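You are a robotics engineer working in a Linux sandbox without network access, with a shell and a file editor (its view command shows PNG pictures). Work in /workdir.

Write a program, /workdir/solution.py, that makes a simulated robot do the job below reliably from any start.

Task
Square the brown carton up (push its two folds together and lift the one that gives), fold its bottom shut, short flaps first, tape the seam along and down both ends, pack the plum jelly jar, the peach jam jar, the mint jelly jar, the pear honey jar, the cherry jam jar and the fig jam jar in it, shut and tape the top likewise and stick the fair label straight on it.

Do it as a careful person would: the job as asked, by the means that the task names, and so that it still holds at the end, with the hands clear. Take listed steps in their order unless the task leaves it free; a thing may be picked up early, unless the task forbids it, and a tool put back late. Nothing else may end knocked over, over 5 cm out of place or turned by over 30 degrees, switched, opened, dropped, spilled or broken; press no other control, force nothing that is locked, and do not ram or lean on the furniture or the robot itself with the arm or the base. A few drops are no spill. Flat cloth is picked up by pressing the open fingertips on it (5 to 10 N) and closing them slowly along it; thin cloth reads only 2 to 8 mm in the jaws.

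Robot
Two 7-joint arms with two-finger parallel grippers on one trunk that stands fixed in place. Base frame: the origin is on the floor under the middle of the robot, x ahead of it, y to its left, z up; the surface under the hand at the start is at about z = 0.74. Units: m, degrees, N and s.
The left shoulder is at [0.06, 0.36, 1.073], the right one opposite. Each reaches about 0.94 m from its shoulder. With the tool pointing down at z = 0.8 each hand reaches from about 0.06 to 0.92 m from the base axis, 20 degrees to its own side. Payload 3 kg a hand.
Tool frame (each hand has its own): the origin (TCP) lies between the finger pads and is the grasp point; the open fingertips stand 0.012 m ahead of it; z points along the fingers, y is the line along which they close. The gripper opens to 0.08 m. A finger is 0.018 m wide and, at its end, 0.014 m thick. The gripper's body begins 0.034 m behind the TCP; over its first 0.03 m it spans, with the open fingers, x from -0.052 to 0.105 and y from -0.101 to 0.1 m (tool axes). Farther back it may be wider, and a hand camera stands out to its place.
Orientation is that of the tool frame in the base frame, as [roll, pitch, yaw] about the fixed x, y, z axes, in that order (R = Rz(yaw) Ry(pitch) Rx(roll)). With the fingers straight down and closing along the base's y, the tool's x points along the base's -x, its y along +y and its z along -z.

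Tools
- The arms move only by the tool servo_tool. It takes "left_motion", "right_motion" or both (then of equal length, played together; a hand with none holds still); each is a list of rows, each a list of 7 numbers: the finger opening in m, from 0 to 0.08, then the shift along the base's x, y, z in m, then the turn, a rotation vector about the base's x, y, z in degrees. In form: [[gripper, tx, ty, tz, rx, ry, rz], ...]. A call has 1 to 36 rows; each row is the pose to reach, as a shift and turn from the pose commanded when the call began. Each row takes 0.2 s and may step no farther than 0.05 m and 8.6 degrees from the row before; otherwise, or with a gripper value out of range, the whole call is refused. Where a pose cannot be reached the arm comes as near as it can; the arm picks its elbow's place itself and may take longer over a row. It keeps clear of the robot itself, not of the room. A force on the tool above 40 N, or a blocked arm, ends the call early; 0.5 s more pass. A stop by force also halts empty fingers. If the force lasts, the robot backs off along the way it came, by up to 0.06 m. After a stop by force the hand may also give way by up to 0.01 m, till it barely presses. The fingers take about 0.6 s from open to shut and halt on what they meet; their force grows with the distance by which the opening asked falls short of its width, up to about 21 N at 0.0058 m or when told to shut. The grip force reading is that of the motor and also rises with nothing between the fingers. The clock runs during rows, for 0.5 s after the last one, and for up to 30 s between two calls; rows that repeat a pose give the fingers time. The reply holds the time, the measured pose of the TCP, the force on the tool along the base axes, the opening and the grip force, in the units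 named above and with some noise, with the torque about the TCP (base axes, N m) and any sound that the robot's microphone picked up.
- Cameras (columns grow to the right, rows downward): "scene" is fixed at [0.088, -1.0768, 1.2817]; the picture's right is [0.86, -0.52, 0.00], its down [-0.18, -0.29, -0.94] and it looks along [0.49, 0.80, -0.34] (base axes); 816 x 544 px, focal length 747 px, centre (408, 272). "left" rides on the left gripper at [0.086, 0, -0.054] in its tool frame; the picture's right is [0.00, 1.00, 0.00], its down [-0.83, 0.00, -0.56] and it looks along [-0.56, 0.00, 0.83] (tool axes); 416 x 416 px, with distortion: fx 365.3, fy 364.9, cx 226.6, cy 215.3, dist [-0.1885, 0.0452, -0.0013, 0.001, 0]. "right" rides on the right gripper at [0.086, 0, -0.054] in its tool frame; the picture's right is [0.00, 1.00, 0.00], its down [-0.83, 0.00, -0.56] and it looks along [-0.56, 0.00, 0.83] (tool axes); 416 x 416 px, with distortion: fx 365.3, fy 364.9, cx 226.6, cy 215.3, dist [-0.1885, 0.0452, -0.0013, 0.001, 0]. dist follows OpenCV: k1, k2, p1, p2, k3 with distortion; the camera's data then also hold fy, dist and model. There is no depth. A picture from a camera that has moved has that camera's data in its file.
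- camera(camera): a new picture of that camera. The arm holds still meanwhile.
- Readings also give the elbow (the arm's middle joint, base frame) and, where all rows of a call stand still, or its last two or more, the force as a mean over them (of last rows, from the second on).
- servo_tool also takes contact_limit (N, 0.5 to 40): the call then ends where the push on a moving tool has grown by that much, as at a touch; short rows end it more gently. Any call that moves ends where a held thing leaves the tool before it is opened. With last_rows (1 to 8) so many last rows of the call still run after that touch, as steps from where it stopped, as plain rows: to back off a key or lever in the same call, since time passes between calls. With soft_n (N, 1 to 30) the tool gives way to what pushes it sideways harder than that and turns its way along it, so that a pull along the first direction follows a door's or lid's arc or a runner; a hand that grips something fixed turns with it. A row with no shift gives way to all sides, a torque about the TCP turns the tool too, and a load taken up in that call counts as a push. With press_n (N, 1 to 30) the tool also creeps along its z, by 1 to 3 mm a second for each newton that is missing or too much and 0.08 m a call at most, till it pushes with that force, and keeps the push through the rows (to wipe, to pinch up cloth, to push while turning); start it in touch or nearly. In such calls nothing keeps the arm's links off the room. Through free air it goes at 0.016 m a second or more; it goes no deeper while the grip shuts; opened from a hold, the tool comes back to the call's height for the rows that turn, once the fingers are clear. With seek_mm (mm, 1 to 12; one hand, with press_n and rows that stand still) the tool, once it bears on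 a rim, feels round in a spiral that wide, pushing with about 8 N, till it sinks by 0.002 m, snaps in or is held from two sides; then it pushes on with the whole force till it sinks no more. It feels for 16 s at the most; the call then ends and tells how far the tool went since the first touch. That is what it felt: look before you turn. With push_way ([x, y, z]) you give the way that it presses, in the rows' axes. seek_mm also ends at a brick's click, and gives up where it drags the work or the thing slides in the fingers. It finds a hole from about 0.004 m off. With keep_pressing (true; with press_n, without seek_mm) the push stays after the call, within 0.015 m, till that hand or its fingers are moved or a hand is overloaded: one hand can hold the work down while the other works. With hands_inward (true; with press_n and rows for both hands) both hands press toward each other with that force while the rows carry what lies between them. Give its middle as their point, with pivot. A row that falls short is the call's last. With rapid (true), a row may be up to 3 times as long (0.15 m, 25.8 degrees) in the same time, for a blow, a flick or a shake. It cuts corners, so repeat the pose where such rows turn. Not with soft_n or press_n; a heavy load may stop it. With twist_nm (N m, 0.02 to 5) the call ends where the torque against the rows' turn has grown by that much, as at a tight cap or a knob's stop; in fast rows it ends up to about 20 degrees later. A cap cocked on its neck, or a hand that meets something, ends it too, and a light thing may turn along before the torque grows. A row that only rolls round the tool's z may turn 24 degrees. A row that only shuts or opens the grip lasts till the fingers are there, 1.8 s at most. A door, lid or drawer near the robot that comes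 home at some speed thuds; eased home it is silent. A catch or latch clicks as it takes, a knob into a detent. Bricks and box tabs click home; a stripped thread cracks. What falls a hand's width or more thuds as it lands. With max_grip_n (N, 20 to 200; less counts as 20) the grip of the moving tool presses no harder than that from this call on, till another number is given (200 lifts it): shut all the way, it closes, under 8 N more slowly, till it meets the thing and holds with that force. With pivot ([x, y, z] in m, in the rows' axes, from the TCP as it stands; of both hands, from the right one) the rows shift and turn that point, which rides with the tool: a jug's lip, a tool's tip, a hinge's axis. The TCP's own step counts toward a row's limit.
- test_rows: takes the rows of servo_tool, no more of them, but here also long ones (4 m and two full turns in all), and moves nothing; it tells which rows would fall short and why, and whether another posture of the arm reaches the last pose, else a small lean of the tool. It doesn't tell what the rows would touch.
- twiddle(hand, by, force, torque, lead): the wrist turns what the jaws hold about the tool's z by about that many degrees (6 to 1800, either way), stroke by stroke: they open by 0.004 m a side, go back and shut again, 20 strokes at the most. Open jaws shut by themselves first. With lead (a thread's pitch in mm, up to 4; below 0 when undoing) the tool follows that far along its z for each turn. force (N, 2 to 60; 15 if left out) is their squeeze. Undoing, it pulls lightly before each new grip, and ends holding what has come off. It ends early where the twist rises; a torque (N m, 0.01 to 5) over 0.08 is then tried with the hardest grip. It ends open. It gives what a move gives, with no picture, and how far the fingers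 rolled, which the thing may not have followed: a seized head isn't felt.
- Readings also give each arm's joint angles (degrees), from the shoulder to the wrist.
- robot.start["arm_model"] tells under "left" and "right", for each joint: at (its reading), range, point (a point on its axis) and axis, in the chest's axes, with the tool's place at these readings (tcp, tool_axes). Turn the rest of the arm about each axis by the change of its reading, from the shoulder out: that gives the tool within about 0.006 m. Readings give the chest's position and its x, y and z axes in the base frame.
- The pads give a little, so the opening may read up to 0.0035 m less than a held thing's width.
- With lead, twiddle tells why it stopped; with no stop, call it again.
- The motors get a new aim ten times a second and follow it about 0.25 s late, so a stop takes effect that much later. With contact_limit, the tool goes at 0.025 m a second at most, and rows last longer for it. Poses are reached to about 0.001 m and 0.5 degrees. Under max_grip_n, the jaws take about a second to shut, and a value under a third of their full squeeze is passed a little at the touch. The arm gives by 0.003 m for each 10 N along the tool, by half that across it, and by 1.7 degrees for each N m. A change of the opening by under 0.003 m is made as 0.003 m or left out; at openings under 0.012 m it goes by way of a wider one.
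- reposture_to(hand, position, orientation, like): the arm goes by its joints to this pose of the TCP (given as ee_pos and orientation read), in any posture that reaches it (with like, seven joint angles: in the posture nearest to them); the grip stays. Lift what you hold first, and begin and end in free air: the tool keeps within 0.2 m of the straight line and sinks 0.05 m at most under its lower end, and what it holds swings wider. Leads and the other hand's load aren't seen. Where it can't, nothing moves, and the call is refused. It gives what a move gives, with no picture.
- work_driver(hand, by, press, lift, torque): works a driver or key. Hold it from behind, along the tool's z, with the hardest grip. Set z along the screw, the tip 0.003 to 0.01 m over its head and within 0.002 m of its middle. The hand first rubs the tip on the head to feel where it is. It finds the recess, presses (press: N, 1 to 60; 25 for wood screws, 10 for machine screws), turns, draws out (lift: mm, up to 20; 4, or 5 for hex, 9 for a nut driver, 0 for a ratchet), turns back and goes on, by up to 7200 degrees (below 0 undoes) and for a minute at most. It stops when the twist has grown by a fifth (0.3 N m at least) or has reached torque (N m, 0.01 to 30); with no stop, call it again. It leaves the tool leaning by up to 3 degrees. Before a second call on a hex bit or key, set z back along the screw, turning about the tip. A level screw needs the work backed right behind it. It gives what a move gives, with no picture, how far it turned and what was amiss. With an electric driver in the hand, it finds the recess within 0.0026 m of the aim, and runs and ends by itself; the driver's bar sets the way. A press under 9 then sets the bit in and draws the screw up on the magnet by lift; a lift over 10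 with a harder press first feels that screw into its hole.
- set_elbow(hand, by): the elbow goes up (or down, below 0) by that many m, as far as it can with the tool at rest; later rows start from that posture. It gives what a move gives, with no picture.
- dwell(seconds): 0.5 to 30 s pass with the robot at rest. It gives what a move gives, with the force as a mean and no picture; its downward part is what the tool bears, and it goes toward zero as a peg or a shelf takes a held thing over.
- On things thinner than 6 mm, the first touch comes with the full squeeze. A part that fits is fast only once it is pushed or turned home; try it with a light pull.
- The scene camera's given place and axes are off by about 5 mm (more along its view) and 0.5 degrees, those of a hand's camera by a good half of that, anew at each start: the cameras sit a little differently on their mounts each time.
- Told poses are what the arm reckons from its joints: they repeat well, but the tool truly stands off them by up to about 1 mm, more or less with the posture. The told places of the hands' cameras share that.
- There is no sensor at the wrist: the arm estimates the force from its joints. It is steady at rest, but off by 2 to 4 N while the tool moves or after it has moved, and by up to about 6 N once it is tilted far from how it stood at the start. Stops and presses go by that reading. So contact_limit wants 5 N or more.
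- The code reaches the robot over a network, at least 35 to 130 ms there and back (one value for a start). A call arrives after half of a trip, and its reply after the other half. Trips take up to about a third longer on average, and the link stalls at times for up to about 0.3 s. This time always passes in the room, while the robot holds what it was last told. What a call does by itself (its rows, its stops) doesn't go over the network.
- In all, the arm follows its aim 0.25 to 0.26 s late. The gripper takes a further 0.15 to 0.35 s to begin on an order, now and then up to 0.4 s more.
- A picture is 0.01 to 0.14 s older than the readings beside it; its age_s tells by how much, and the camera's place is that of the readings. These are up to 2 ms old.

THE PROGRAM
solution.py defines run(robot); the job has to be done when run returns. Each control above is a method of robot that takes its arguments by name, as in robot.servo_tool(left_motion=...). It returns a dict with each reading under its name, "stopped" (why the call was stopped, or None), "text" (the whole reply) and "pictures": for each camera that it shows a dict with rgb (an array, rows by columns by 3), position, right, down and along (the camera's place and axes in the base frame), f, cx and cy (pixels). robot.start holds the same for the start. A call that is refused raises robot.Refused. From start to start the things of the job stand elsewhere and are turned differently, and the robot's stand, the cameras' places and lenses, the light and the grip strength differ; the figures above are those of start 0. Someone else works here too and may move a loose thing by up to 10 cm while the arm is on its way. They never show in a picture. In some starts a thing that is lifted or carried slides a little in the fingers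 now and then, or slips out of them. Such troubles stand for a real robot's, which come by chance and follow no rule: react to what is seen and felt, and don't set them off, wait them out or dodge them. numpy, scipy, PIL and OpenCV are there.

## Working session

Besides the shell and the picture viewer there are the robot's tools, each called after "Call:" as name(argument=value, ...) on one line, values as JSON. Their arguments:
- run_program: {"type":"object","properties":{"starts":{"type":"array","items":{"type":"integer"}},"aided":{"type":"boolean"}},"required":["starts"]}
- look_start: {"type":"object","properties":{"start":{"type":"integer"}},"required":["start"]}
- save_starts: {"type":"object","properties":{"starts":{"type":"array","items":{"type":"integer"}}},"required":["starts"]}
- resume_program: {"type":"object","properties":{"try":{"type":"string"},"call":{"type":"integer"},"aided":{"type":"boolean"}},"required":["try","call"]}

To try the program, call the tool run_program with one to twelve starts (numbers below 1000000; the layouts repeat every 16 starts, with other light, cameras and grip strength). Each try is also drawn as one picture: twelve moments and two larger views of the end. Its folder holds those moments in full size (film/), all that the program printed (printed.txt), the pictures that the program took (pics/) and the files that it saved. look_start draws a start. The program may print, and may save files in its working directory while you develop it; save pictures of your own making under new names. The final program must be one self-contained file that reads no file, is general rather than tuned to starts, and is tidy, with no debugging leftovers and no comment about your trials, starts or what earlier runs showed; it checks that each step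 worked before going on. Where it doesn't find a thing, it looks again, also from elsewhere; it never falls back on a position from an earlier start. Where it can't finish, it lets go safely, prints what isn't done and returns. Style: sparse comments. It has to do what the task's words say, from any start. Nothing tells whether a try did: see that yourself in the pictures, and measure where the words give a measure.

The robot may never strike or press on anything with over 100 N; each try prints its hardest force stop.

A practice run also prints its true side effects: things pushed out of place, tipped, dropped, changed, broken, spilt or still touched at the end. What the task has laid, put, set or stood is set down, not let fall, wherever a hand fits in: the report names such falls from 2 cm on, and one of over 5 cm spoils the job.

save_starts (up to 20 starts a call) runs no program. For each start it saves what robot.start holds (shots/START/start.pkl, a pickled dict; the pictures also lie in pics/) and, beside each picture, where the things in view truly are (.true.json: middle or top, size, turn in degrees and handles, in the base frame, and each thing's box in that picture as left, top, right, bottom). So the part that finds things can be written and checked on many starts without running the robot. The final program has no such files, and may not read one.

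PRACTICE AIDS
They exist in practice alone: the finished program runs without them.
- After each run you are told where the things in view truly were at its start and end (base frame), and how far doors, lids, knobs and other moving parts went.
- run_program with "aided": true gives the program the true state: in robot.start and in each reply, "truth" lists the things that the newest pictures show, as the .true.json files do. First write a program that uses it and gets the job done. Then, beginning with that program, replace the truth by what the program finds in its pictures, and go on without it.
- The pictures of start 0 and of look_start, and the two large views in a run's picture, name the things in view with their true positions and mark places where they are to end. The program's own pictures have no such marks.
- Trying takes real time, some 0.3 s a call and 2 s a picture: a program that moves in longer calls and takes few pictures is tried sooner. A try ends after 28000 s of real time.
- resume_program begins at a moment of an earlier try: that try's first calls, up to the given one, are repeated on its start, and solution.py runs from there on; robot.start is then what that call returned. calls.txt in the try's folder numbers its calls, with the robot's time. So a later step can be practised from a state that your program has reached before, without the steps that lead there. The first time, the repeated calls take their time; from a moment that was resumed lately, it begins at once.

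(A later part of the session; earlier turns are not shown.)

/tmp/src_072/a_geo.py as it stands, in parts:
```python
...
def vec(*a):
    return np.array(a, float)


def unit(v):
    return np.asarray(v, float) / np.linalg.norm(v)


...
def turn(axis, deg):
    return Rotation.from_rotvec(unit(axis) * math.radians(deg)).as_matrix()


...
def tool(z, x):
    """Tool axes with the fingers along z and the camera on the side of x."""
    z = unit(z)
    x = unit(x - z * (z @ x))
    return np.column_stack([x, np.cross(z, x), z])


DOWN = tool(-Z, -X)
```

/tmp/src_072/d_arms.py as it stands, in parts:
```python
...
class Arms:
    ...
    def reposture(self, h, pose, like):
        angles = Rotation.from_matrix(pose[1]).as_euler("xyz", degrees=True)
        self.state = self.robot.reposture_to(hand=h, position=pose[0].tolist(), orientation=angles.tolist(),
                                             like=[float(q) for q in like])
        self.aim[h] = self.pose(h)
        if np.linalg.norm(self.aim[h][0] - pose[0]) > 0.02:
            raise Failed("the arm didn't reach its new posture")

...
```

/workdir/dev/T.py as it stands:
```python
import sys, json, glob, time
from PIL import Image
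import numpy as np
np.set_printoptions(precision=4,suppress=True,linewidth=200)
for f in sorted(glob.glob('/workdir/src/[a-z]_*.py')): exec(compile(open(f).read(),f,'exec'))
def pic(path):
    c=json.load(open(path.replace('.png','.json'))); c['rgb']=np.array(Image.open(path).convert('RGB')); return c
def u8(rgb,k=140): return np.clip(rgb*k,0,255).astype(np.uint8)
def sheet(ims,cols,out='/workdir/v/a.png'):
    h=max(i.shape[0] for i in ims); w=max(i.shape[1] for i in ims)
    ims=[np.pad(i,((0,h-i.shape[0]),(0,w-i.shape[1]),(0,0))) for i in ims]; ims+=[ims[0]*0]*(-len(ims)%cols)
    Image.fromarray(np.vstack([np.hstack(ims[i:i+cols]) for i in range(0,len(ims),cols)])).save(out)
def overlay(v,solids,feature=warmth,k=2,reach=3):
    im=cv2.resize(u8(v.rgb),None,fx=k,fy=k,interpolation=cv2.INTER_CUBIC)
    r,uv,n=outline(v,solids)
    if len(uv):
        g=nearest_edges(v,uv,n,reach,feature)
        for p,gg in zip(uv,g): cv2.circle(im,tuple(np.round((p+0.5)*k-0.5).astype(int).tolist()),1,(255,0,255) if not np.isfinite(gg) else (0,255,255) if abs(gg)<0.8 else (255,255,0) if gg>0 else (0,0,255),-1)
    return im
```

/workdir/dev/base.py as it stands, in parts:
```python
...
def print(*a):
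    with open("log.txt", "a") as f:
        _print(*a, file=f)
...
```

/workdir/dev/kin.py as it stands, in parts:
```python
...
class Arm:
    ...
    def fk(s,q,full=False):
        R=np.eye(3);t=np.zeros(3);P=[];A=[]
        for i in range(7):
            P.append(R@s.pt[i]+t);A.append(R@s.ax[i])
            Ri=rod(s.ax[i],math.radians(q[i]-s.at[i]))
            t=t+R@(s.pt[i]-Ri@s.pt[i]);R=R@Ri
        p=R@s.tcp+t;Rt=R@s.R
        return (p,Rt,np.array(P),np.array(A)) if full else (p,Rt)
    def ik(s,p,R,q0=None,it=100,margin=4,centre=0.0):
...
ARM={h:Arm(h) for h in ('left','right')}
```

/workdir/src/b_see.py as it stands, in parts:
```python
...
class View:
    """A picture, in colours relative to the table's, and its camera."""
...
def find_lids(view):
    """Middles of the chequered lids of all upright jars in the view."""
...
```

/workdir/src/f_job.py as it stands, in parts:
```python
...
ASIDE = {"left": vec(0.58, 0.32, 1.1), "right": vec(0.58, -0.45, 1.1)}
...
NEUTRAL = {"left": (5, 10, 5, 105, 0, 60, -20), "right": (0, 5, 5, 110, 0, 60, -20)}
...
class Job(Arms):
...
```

View /workdir/runs/075_start133/film.png

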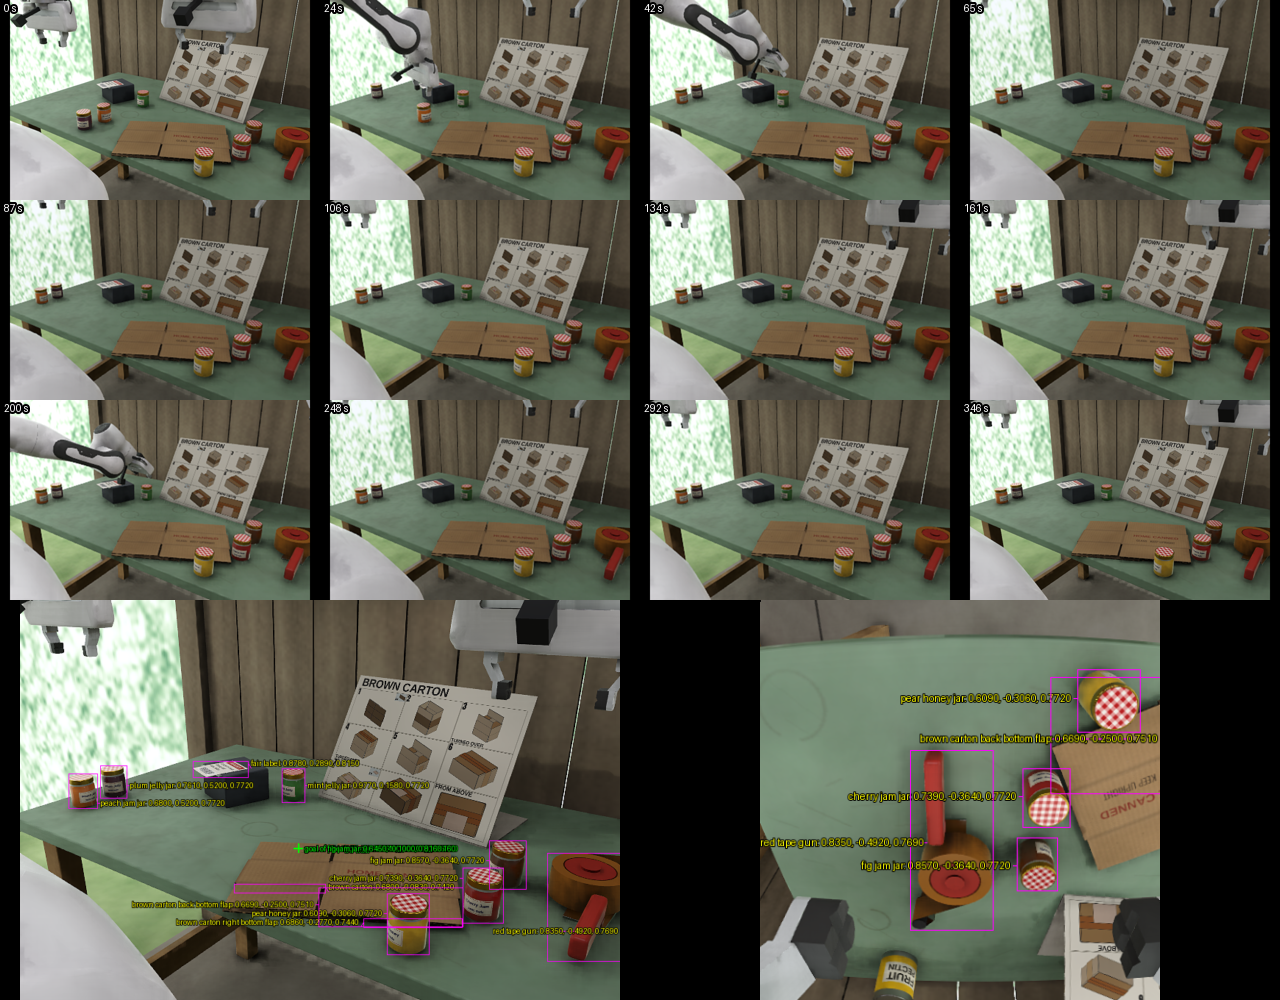

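```bash
cd /workdir && cp solution.py keep/sol_075.py && rm -rf /tmp/src_075 && cp -r src /tmp/src_075 && cat dev/kin.py dev/far.py && sed -n 1,60p runs/075_start133/calls.txt | cut -c1-230
```

```text
import numpy as np, pickle, math
from scipy.spatial.transform import Rotation as Rot
S=pickle.load(open('/workdir/shots/0/start.pkl','rb'))
CH=np.array(S['chest position'])
def rod(a,t):
    K=np.array([[0,-a[2],a[1]],[a[2],0,-a[0]],[-a[1],a[0],0]])
    return np.eye(3)+math.sin(t)*K+(1-math.cos(t))*K@K
class Arm:
    def __init__(s,h):
        m=S['arm_model'][h]; s.at=np.array(m['at']); s.rng=np.array(m['range']); s.pt=np.array(m['point'])+CH
        s.ax=np.array(m['axis']); s.ax/=np.linalg.norm(s.ax,axis=1)[:,None]; s.tcp=np.array(m['tcp'])+CH; s.R=Rot.from_matrix(np.array(m['tool_axes']).T).as_matrix()
    def fk(s,q,full=False):
        R=np.eye(3);t=np.zeros(3);P=[];A=[]
        for i in range(7):
            P.append(R@s.pt[i]+t);A.append(R@s.ax[i])
            Ri=rod(s.ax[i],math.radians(q[i]-s.at[i]))
            t=t+R@(s.pt[i]-Ri@s.pt[i]);R=R@Ri
        p=R@s.tcp+t;Rt=R@s.R
        return (p,Rt,np.array(P),np.array(A)) if full else (p,Rt)
    def ik(s,p,R,q0=None,it=100,margin=4,centre=0.0):
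        q=np.array(s.at if q0 is None else q0,float)
        lo,hi=s.rng[:,0]+margin,s.rng[:,1]-margin
        lo[3]=28
        for _ in range(it):
            pp,RR,P,A=s.fk(q,True)
            e=np.r_[p-pp,0.2*Rot.from_matrix(R@RR.T).as_rotvec()]
            if np.linalg.norm(e)<1e-4: break
            J=np.vstack([np.cross(A,pp-P).T,0.2*A.T])
            w=np.ones(7)
            for k in range(3):
                Jw=J*w
                dq=w*(Jw.T@np.linalg.solve(Jw@Jw.T+1e-4*np.eye(6),e))
                bad=((q<=lo+1e-6)&(dq<0))|((q>=hi-1e-6)&(dq>0))
                if not bad.any(): break
                w[bad]=0
            dq=np.degrees(dq); dq*=min(1,15/max(1e-9,np.abs(dq).max()))
            q=np.clip(q+dq,lo,hi)
        return q,np.linalg.norm(e)
    def best(s,p,R,n=25,seed=0):
        rs=np.random.RandomState(seed);out=[]
        for k in range(n):
            q0=s.at+rs.randn(7)*np.array([30,20,40,20,70,40,90])*(k>0)
            q,e=s.ik(p,R,np.clip(q0,s.rng[:,0]+5,s.rng[:,1]-5))
            if e<5e-4: out.append((min((q-s.rng[:,0]).min(),(s.rng[:,1]-q).min()),q))
        out.sort(key=lambda a:-a[0]); return out
ARM={h:Arm(h) for h in ('left','right')}
"""far.py RUN... : force steps at the far wall until the rip"""
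import sys,re,glob
for pat in sys.argv[1:]:
  for d in sorted(glob.glob('/workdir/runs/'+pat+'*')):
    L=open(d+'/log.txt').read().split('\n'); out=[]; cur=None; prev=None
    for l in L:
        m=re.match(r'#\d+ \d+s (\w+):\d+\S* \| r \[([^]]*)\] F\[([^]]*)\] o([\d.]+)',l)
        if m:
            x=float(m.group(2).split(',')[0]); F=[int(a) for a in m.group(3).split(',')]
            if m.group(1)=='press_until' and x>0.7:
                if cur is None: cur=[]; out.append(cur); base=prev
                cur.append('%d%s'%(F[0]-base,"'"*int(max(0,float(m.group(4))-0.0219)/0.0006)))
            elif cur is not None and cur[-1][0]!='|': cur.append('|')
            else: cur=None
            prev=F[0]
        elif 'heard' in l and cur is not None: cur[-1]+='R'*l.count('rip')
    print(d[-11:],'   '.join(' '.join(c) for c in out))
1 1.4 s servo_tool
2 1.5 s camera
3 2.8 s servo_tool
4 2.9 s camera
5 3.8 s servo_tool
6 3.9 s camera
7 4.7 s servo_tool
8 4.8 s camera
9 7.1 s servo_tool
10 7.2 s camera
11 8.2 s servo_tool
12 10.0 s servo_tool
13 11.9 s servo_tool
14 13.1 s servo_tool
15 16.3 s servo_tool
16 18.1 s servo_tool
17 19.3 s servo_tool
18 20.5 s servo_tool
19 21.5 s servo_tool
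20 24.3 s servo_tool
21 24.4 s camera
22 25.4 s servo_tool
23 27.2 s servo_tool
24 29.0 s servo_tool
25 30.3 s servo_tool
26 33.3 s servo_tool
27 35.1 s servo_tool
28 36.4 s servo_tool
29 37.5 s servo_tool
30 38.5 s servo_tool
31 41.5 s servo_tool
32 41.6 s camera
33 43.0 s servo_tool
34 44.8 s servo_tool
35 46.2 s servo_tool
36 47.3 s dwell
37 48.5 s servo_tool
38 49.3 s servo_tool
39 50.4 s dwell
40 52.0 s servo_tool
41 53.9 s servo_tool
42 56.3 s reposture_to
43 57.7 s reposture_to
44 59.5 s servo_tool
45 59.6 s camera
46 60.9 s servo_tool
47 61.0 s camera
48 61.9 s servo_tool
49 62.0 s camera
50 62.8 s servo_tool
51 62.9 s camera
52 64.7 s servo_tool
53 64.8 s camera
54 66.4 s servo_tool
55 66.5 s camera
56 70.0 s servo_tool
57 70.1 s camera
58 71.4 s servo_tool
59 72.5 s dwell
60 73.7 s servo_tool
```

```bash
cd /workdir && ls runs/075_start133/pics | head -30; ls runs/075_start133/film; cat > /tmp/chk.py <<'E'
exec(open('/workdir/dev/T.py').read())
fs=sorted(glob.glob('/workdir/runs/075_start133/pics/*_left.png'))[:9]
ims=[]
for f in fs:
    p=pic(f); v=View(p); print(f[-14:],v.eye,[l[:2] for l in find_lids(v)]); ims.append(p['rgb'])
sheet(ims,3)
E
python /tmp/chk.py
```

```text
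000_left.json
000_left.png
000_right.json
000_right.png
000_scene.json
000_scene.png
002_left.json
002_left.png
004_right.json
004_right.png
006_left.json
006_left.png
008_right.json
008_right.png
011_left.json
011_left.png
024_left.json
024_left.png
039_left.json
039_left.png
055_left.json
055_left.png
057_right.json
057_right.png
059_left.json
059_left.png
061_right.json
061_right.png
064_left.json
064_left.png
00_0s.png
01_24s.png
02_42s.png
03_65s.png
04_87s.png
05_106s.png
06_134s.png
07_161s.png
08_200s.png
09_248s.png
10_292s.png
11_346s.png
s/000_left.png [0.446  0.1732 1.1152] [array([0.6128, 0.1662]), array([0.6991, 0.1526]), array([0.9048, 0.1228])]
s/002_left.png [0.5151 0.2506 1.2151] [array([0.6131, 0.1661]), array([0.6985, 0.1524]), array([0.9048, 0.1222])]
s/006_left.png [0.5148 0.2501 1.2152] [array([0.6131, 0.166 ]), array([0.6983, 0.1523]), array([0.9045, 0.1223])]
s/011_left.png [0.5324 0.195  0.9195] [array([0.6128, 0.167 ]), array([0.6991, 0.1532])]
s/024_left.png [0.6174 0.1787 0.9206] [array([0.6982, 0.1532])]
s/039_left.png [0.7761 0.1591 0.897 ] [array([0.9043, 0.1233])]
s/055_left.png [0.5146 0.2498 1.2147] [array([0.9794, 0.1591])]
s/059_left.png [0.5145 0.25   1.2147] [array([0.9791, 0.1591])]
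s/064_left.png [0.5142 0.4511 1.2152] [array([0.6805, 0.5211]), array([0.7614, 0.5218]), array([0.9777, 0.1593])]
```

View /workdir/v/a.png

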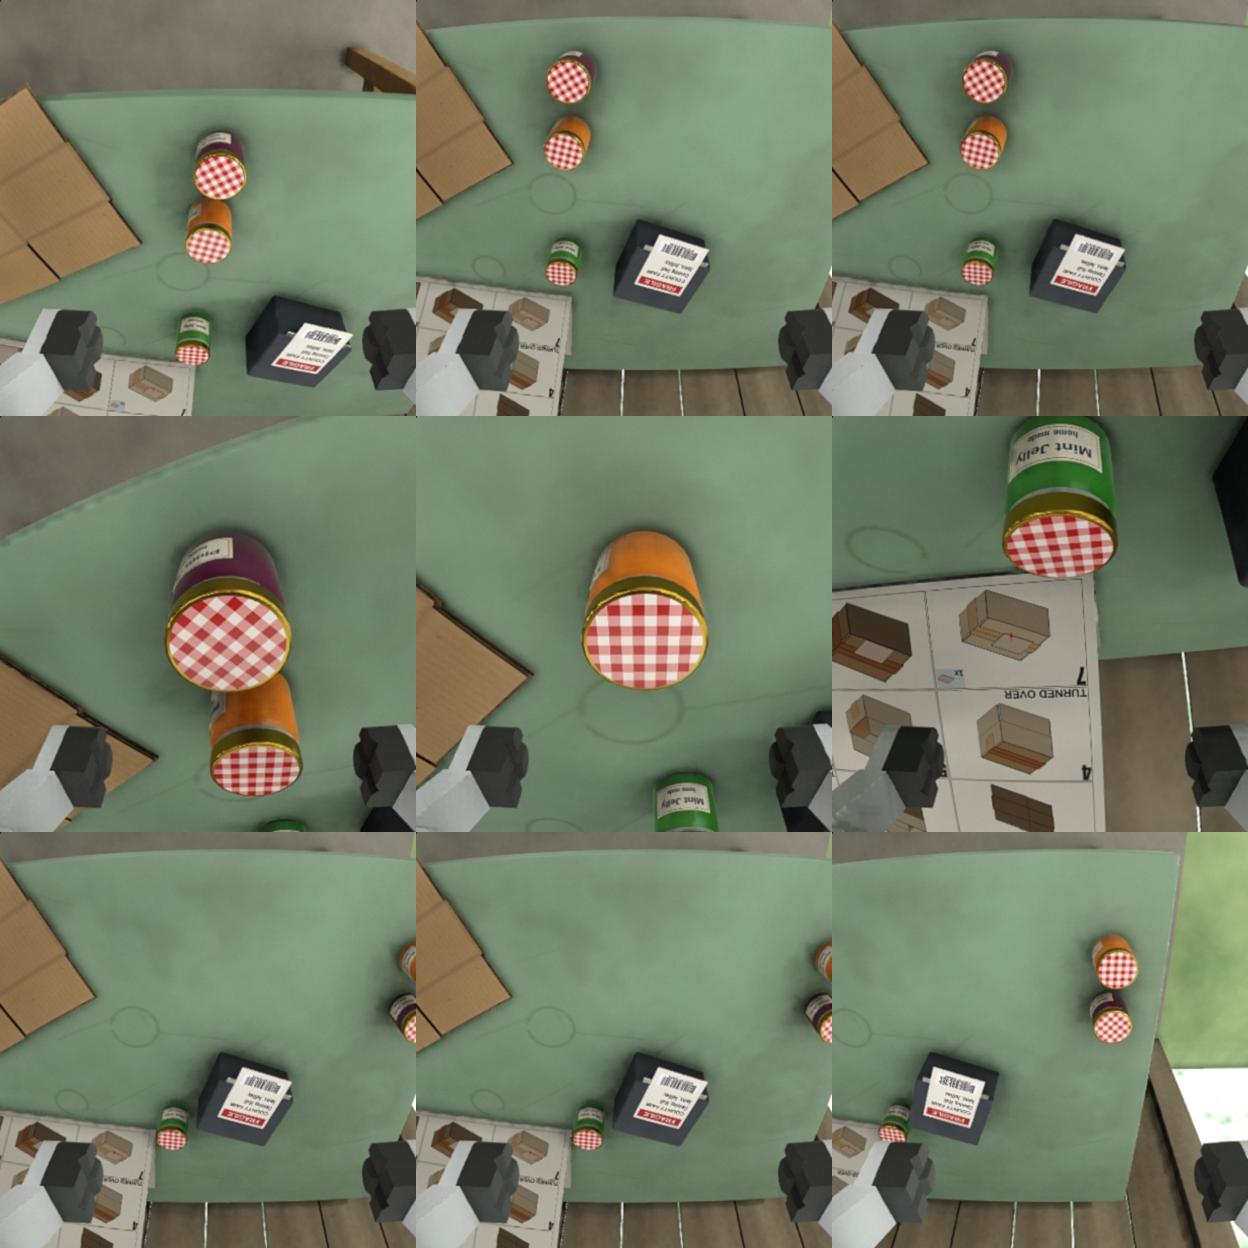

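```bash
cd /workdir && cat > /tmp/reach.py <<'E'
exec(open('/workdir/dev/T.py').read()); exec(open('/workdir/dev/kin.py').read())
A=ARM['left']; print(A.rng, A.pt, A.ax)
out=unit(vec(0.917,-0.2,0)); yaw=math.degrees(math.atan2(out[1],out[0]))
for z in (0.77,0.798):
  for tilt in (0,20,35,42,50,60,70,80,90):
    R=turn(Z,yaw)@turn(Y,-tilt)@DOWN
    q=np.array([-10,40,0,80,0,80,0.]); best=None
    for d in np.arange(0.7,1.05,0.004):
        p=vec(0.06,0.36,z)+d*out
        q2,e=A.ik(p,R,q,it=200,margin=1)
        if e>1e-3: break
        q=q2; best=d
    pp,RR,P,Ax=A.fk(q,True)
    cam=pp+RR@vec(0.105,0,-0.034)
    print(z,tilt,round(best,3),q.round(0),'wrist z',P[5][2].round(3),P[6][2].round(3),'cam side z',cam[2].round(3))
E
python /tmp/reach.py; grep -n "stretched" -r runs/075_start133/printed.txt | head -3
```

```text
[[-164.  164.]
 [ -99.   99.]
 [-164.  164.]
 [   6.  174.]
 [-164.  164.]
 [ -33.  179.]
 [-209.  119.]] [[0.06   0.36   1.0729]
 [0.06   0.36   1.0729]
 [0.0917 0.357  1.3873]
 [0.1731 0.3464 1.379 ]
 [0.5339 0.299  1.2313]
 [0.5339 0.299  1.2313]
 [0.6211 0.2874 1.1243]] [[ 0.      0.     -1.    ]
 [ 0.0953  0.9954  0.    ]
 [-0.1002  0.0096 -0.9949]
 [ 0.1289  0.9917 -0.0034]
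 [-0.8198  0.1085  0.5623]
 [ 0.1311  0.9914 -0.0001]
 [-0.0001  0.0001  1.    ]]
0.77 0 0.8 [10. 80.  6. 33. -6. 68.  1.] wrist z 0.977 0.87 cam side z 0.804
0.77 20 0.86 [12. 86.  0. 28. -0. 46.  0.] wrist z 0.934 0.864 cam side z 0.766
0.77 35 0.884 [12. 85.  2. 36. -3. 24.  1.] wrist z 0.889 0.852 cam side z 0.738
0.77 42 0.892 [12. 90.  0. 31. -0. 17.  0.] wrist z 0.865 0.844 cam side z 0.725
2:Trouble in making room round the carton: left hand out of reach, approached as far as the arm can: row 3 (row 3: the arm is stretched; short by 0.022 m and 0.0 degrees)
3:Trouble in making room round the carton: left hand out of reach, approached as far as the arm can: row 3 (row 3: the arm is stretched; short by 0.022 m and 0.0 degrees)
4:Trouble in making room round the carton: left hand out of reach, approached as far as the arm can: row 3 (row 3: the arm is stretched; short by 0.022 m and 0.0 degrees)Traceback (most recent call last):
  File "/tmp/reach.py", line 15, in <module>
    print(z,tilt,round(best,3),q.round(0),'wrist z',P[5][2].round(3),P[6][2].round(3),'cam side z',cam[2].round(3))
                 ~~~~~^^^^^^^^
TypeError: type NoneType doesn't define __round__ method
```

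View /workdir/runs/075_start131/film.png

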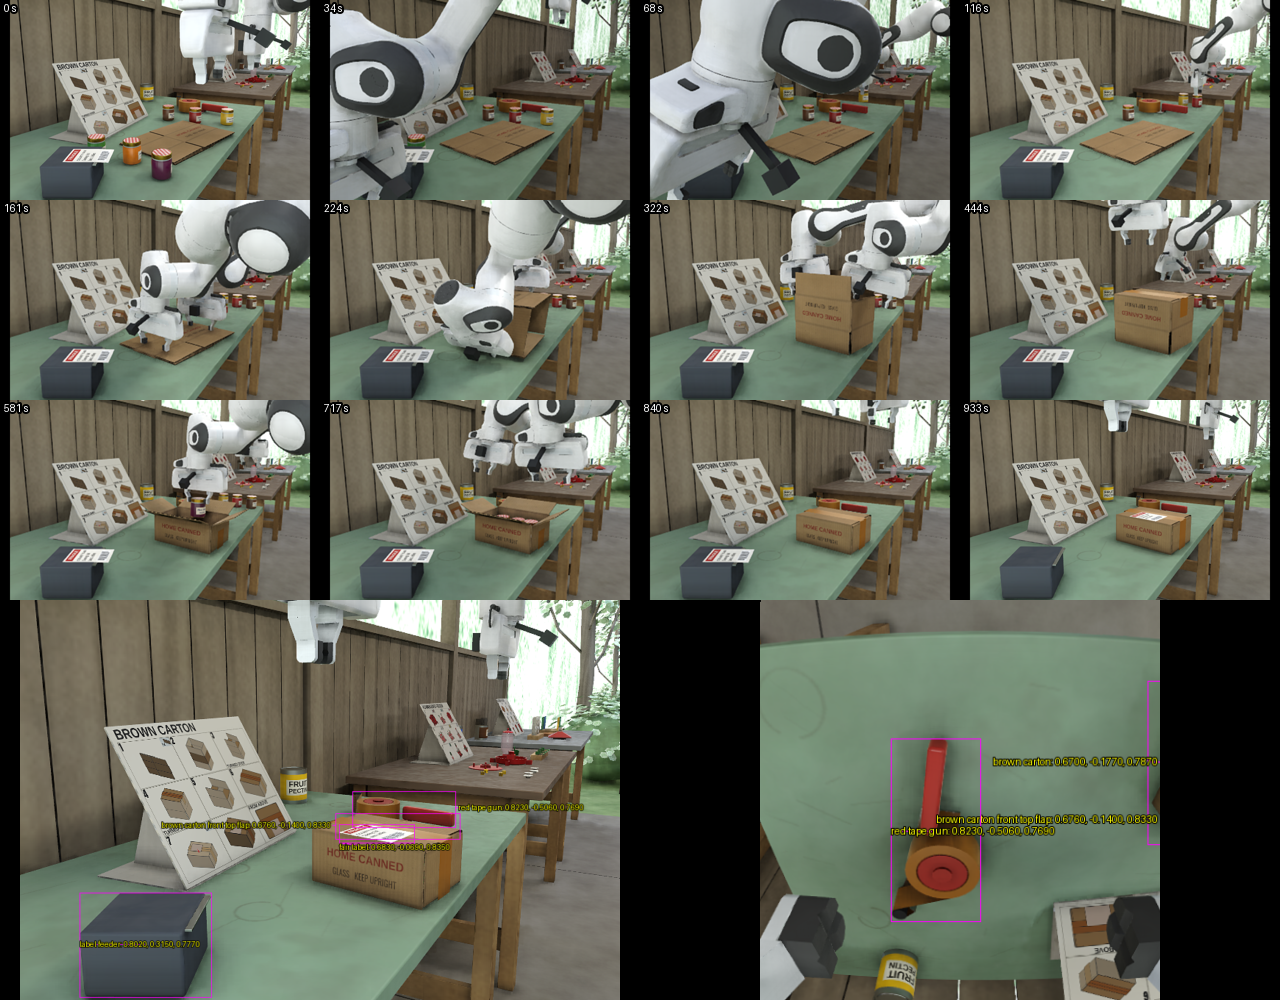

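```bash
cd /workdir && cat > /tmp/e5.py <<'E'
def run(robot):
    j=Job(robot)
    for h,y in (('left',0.04),('right',-0.08),('right',-0.2)):
        for z in (0.80,0.88,0.97):
            R=turn(Y,-75)@DOWN
            c=vec(0.96+(z-0.78)*0.45,y,z)
            R=turn(Y,-80)@DOWN
            look=R@vec(-0.562,0,0.827)
            R=turn(Z,180)@turn(Y,30)@turn(Z,180)@turn(Z,0)@tool(-Z,X) if False else tool(unit(vec(1,0,-0.15)),Z)
            try:
                j.reposture(h,(c+R@(0.17*vec(0.562,0,-0.827)-vec(0.086,0,-0.054))+vec(0,0,0.0),R),(0,30,0,110,0,10,-180))
                j.look(h)
            except Exception as e: print(h,y,z,e)
        j.reposture(h,(ASIDE[h],DOWN),NEUTRAL[h])
E
ls v | head -50; ls -la v | wc -l
```

```text
a.png
b.png
board.png
g.png
m.png
m0.png
m1.png
m2.png
m3.png
12
```

View /workdir/v/board.png

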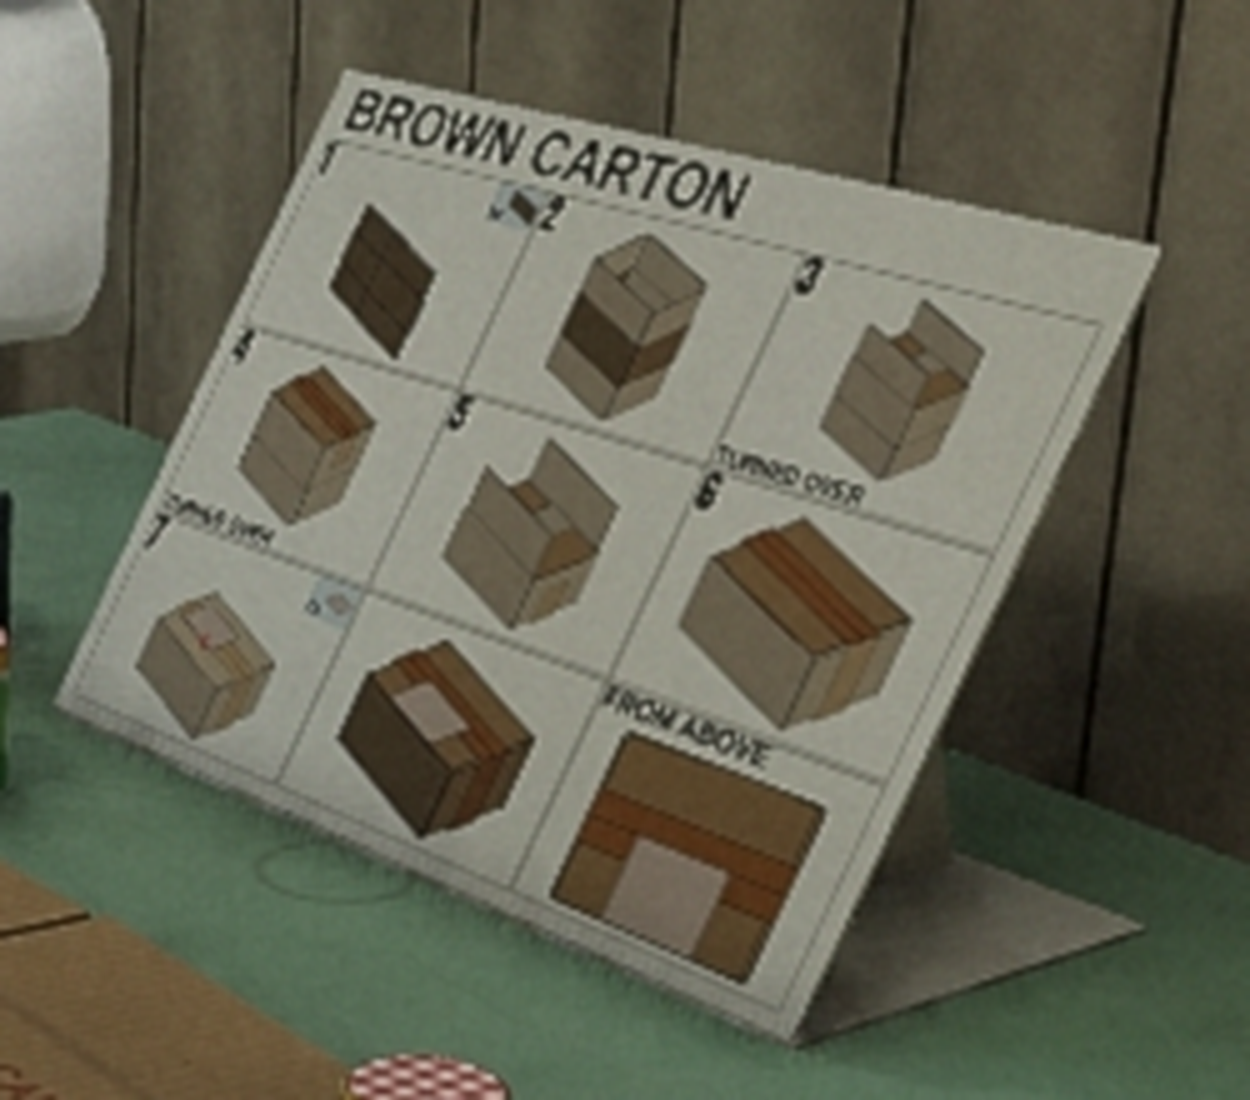

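```bash
cd /workdir && cat > /tmp/chk.py <<'E'
exec(open('/workdir/dev/T.py').read())
fs=sorted(glob.glob('/workdir/runs/075_start132/pics/*.png'))[-12:]
print([f[-14:] for f in fs])
sheet([pic(f)['rgb'] for f in fs],4)
E
python /tmp/chk.py
```

```text
['s/419_left.png', '/420_right.png', '/428_right.png', 's/461_left.png', '/462_right.png', 's/464_left.png', '/467_right.png', 's/470_left.png', '/471_right.png', 's/474_left.png', '/486_right.png', '/496_right.png']
```

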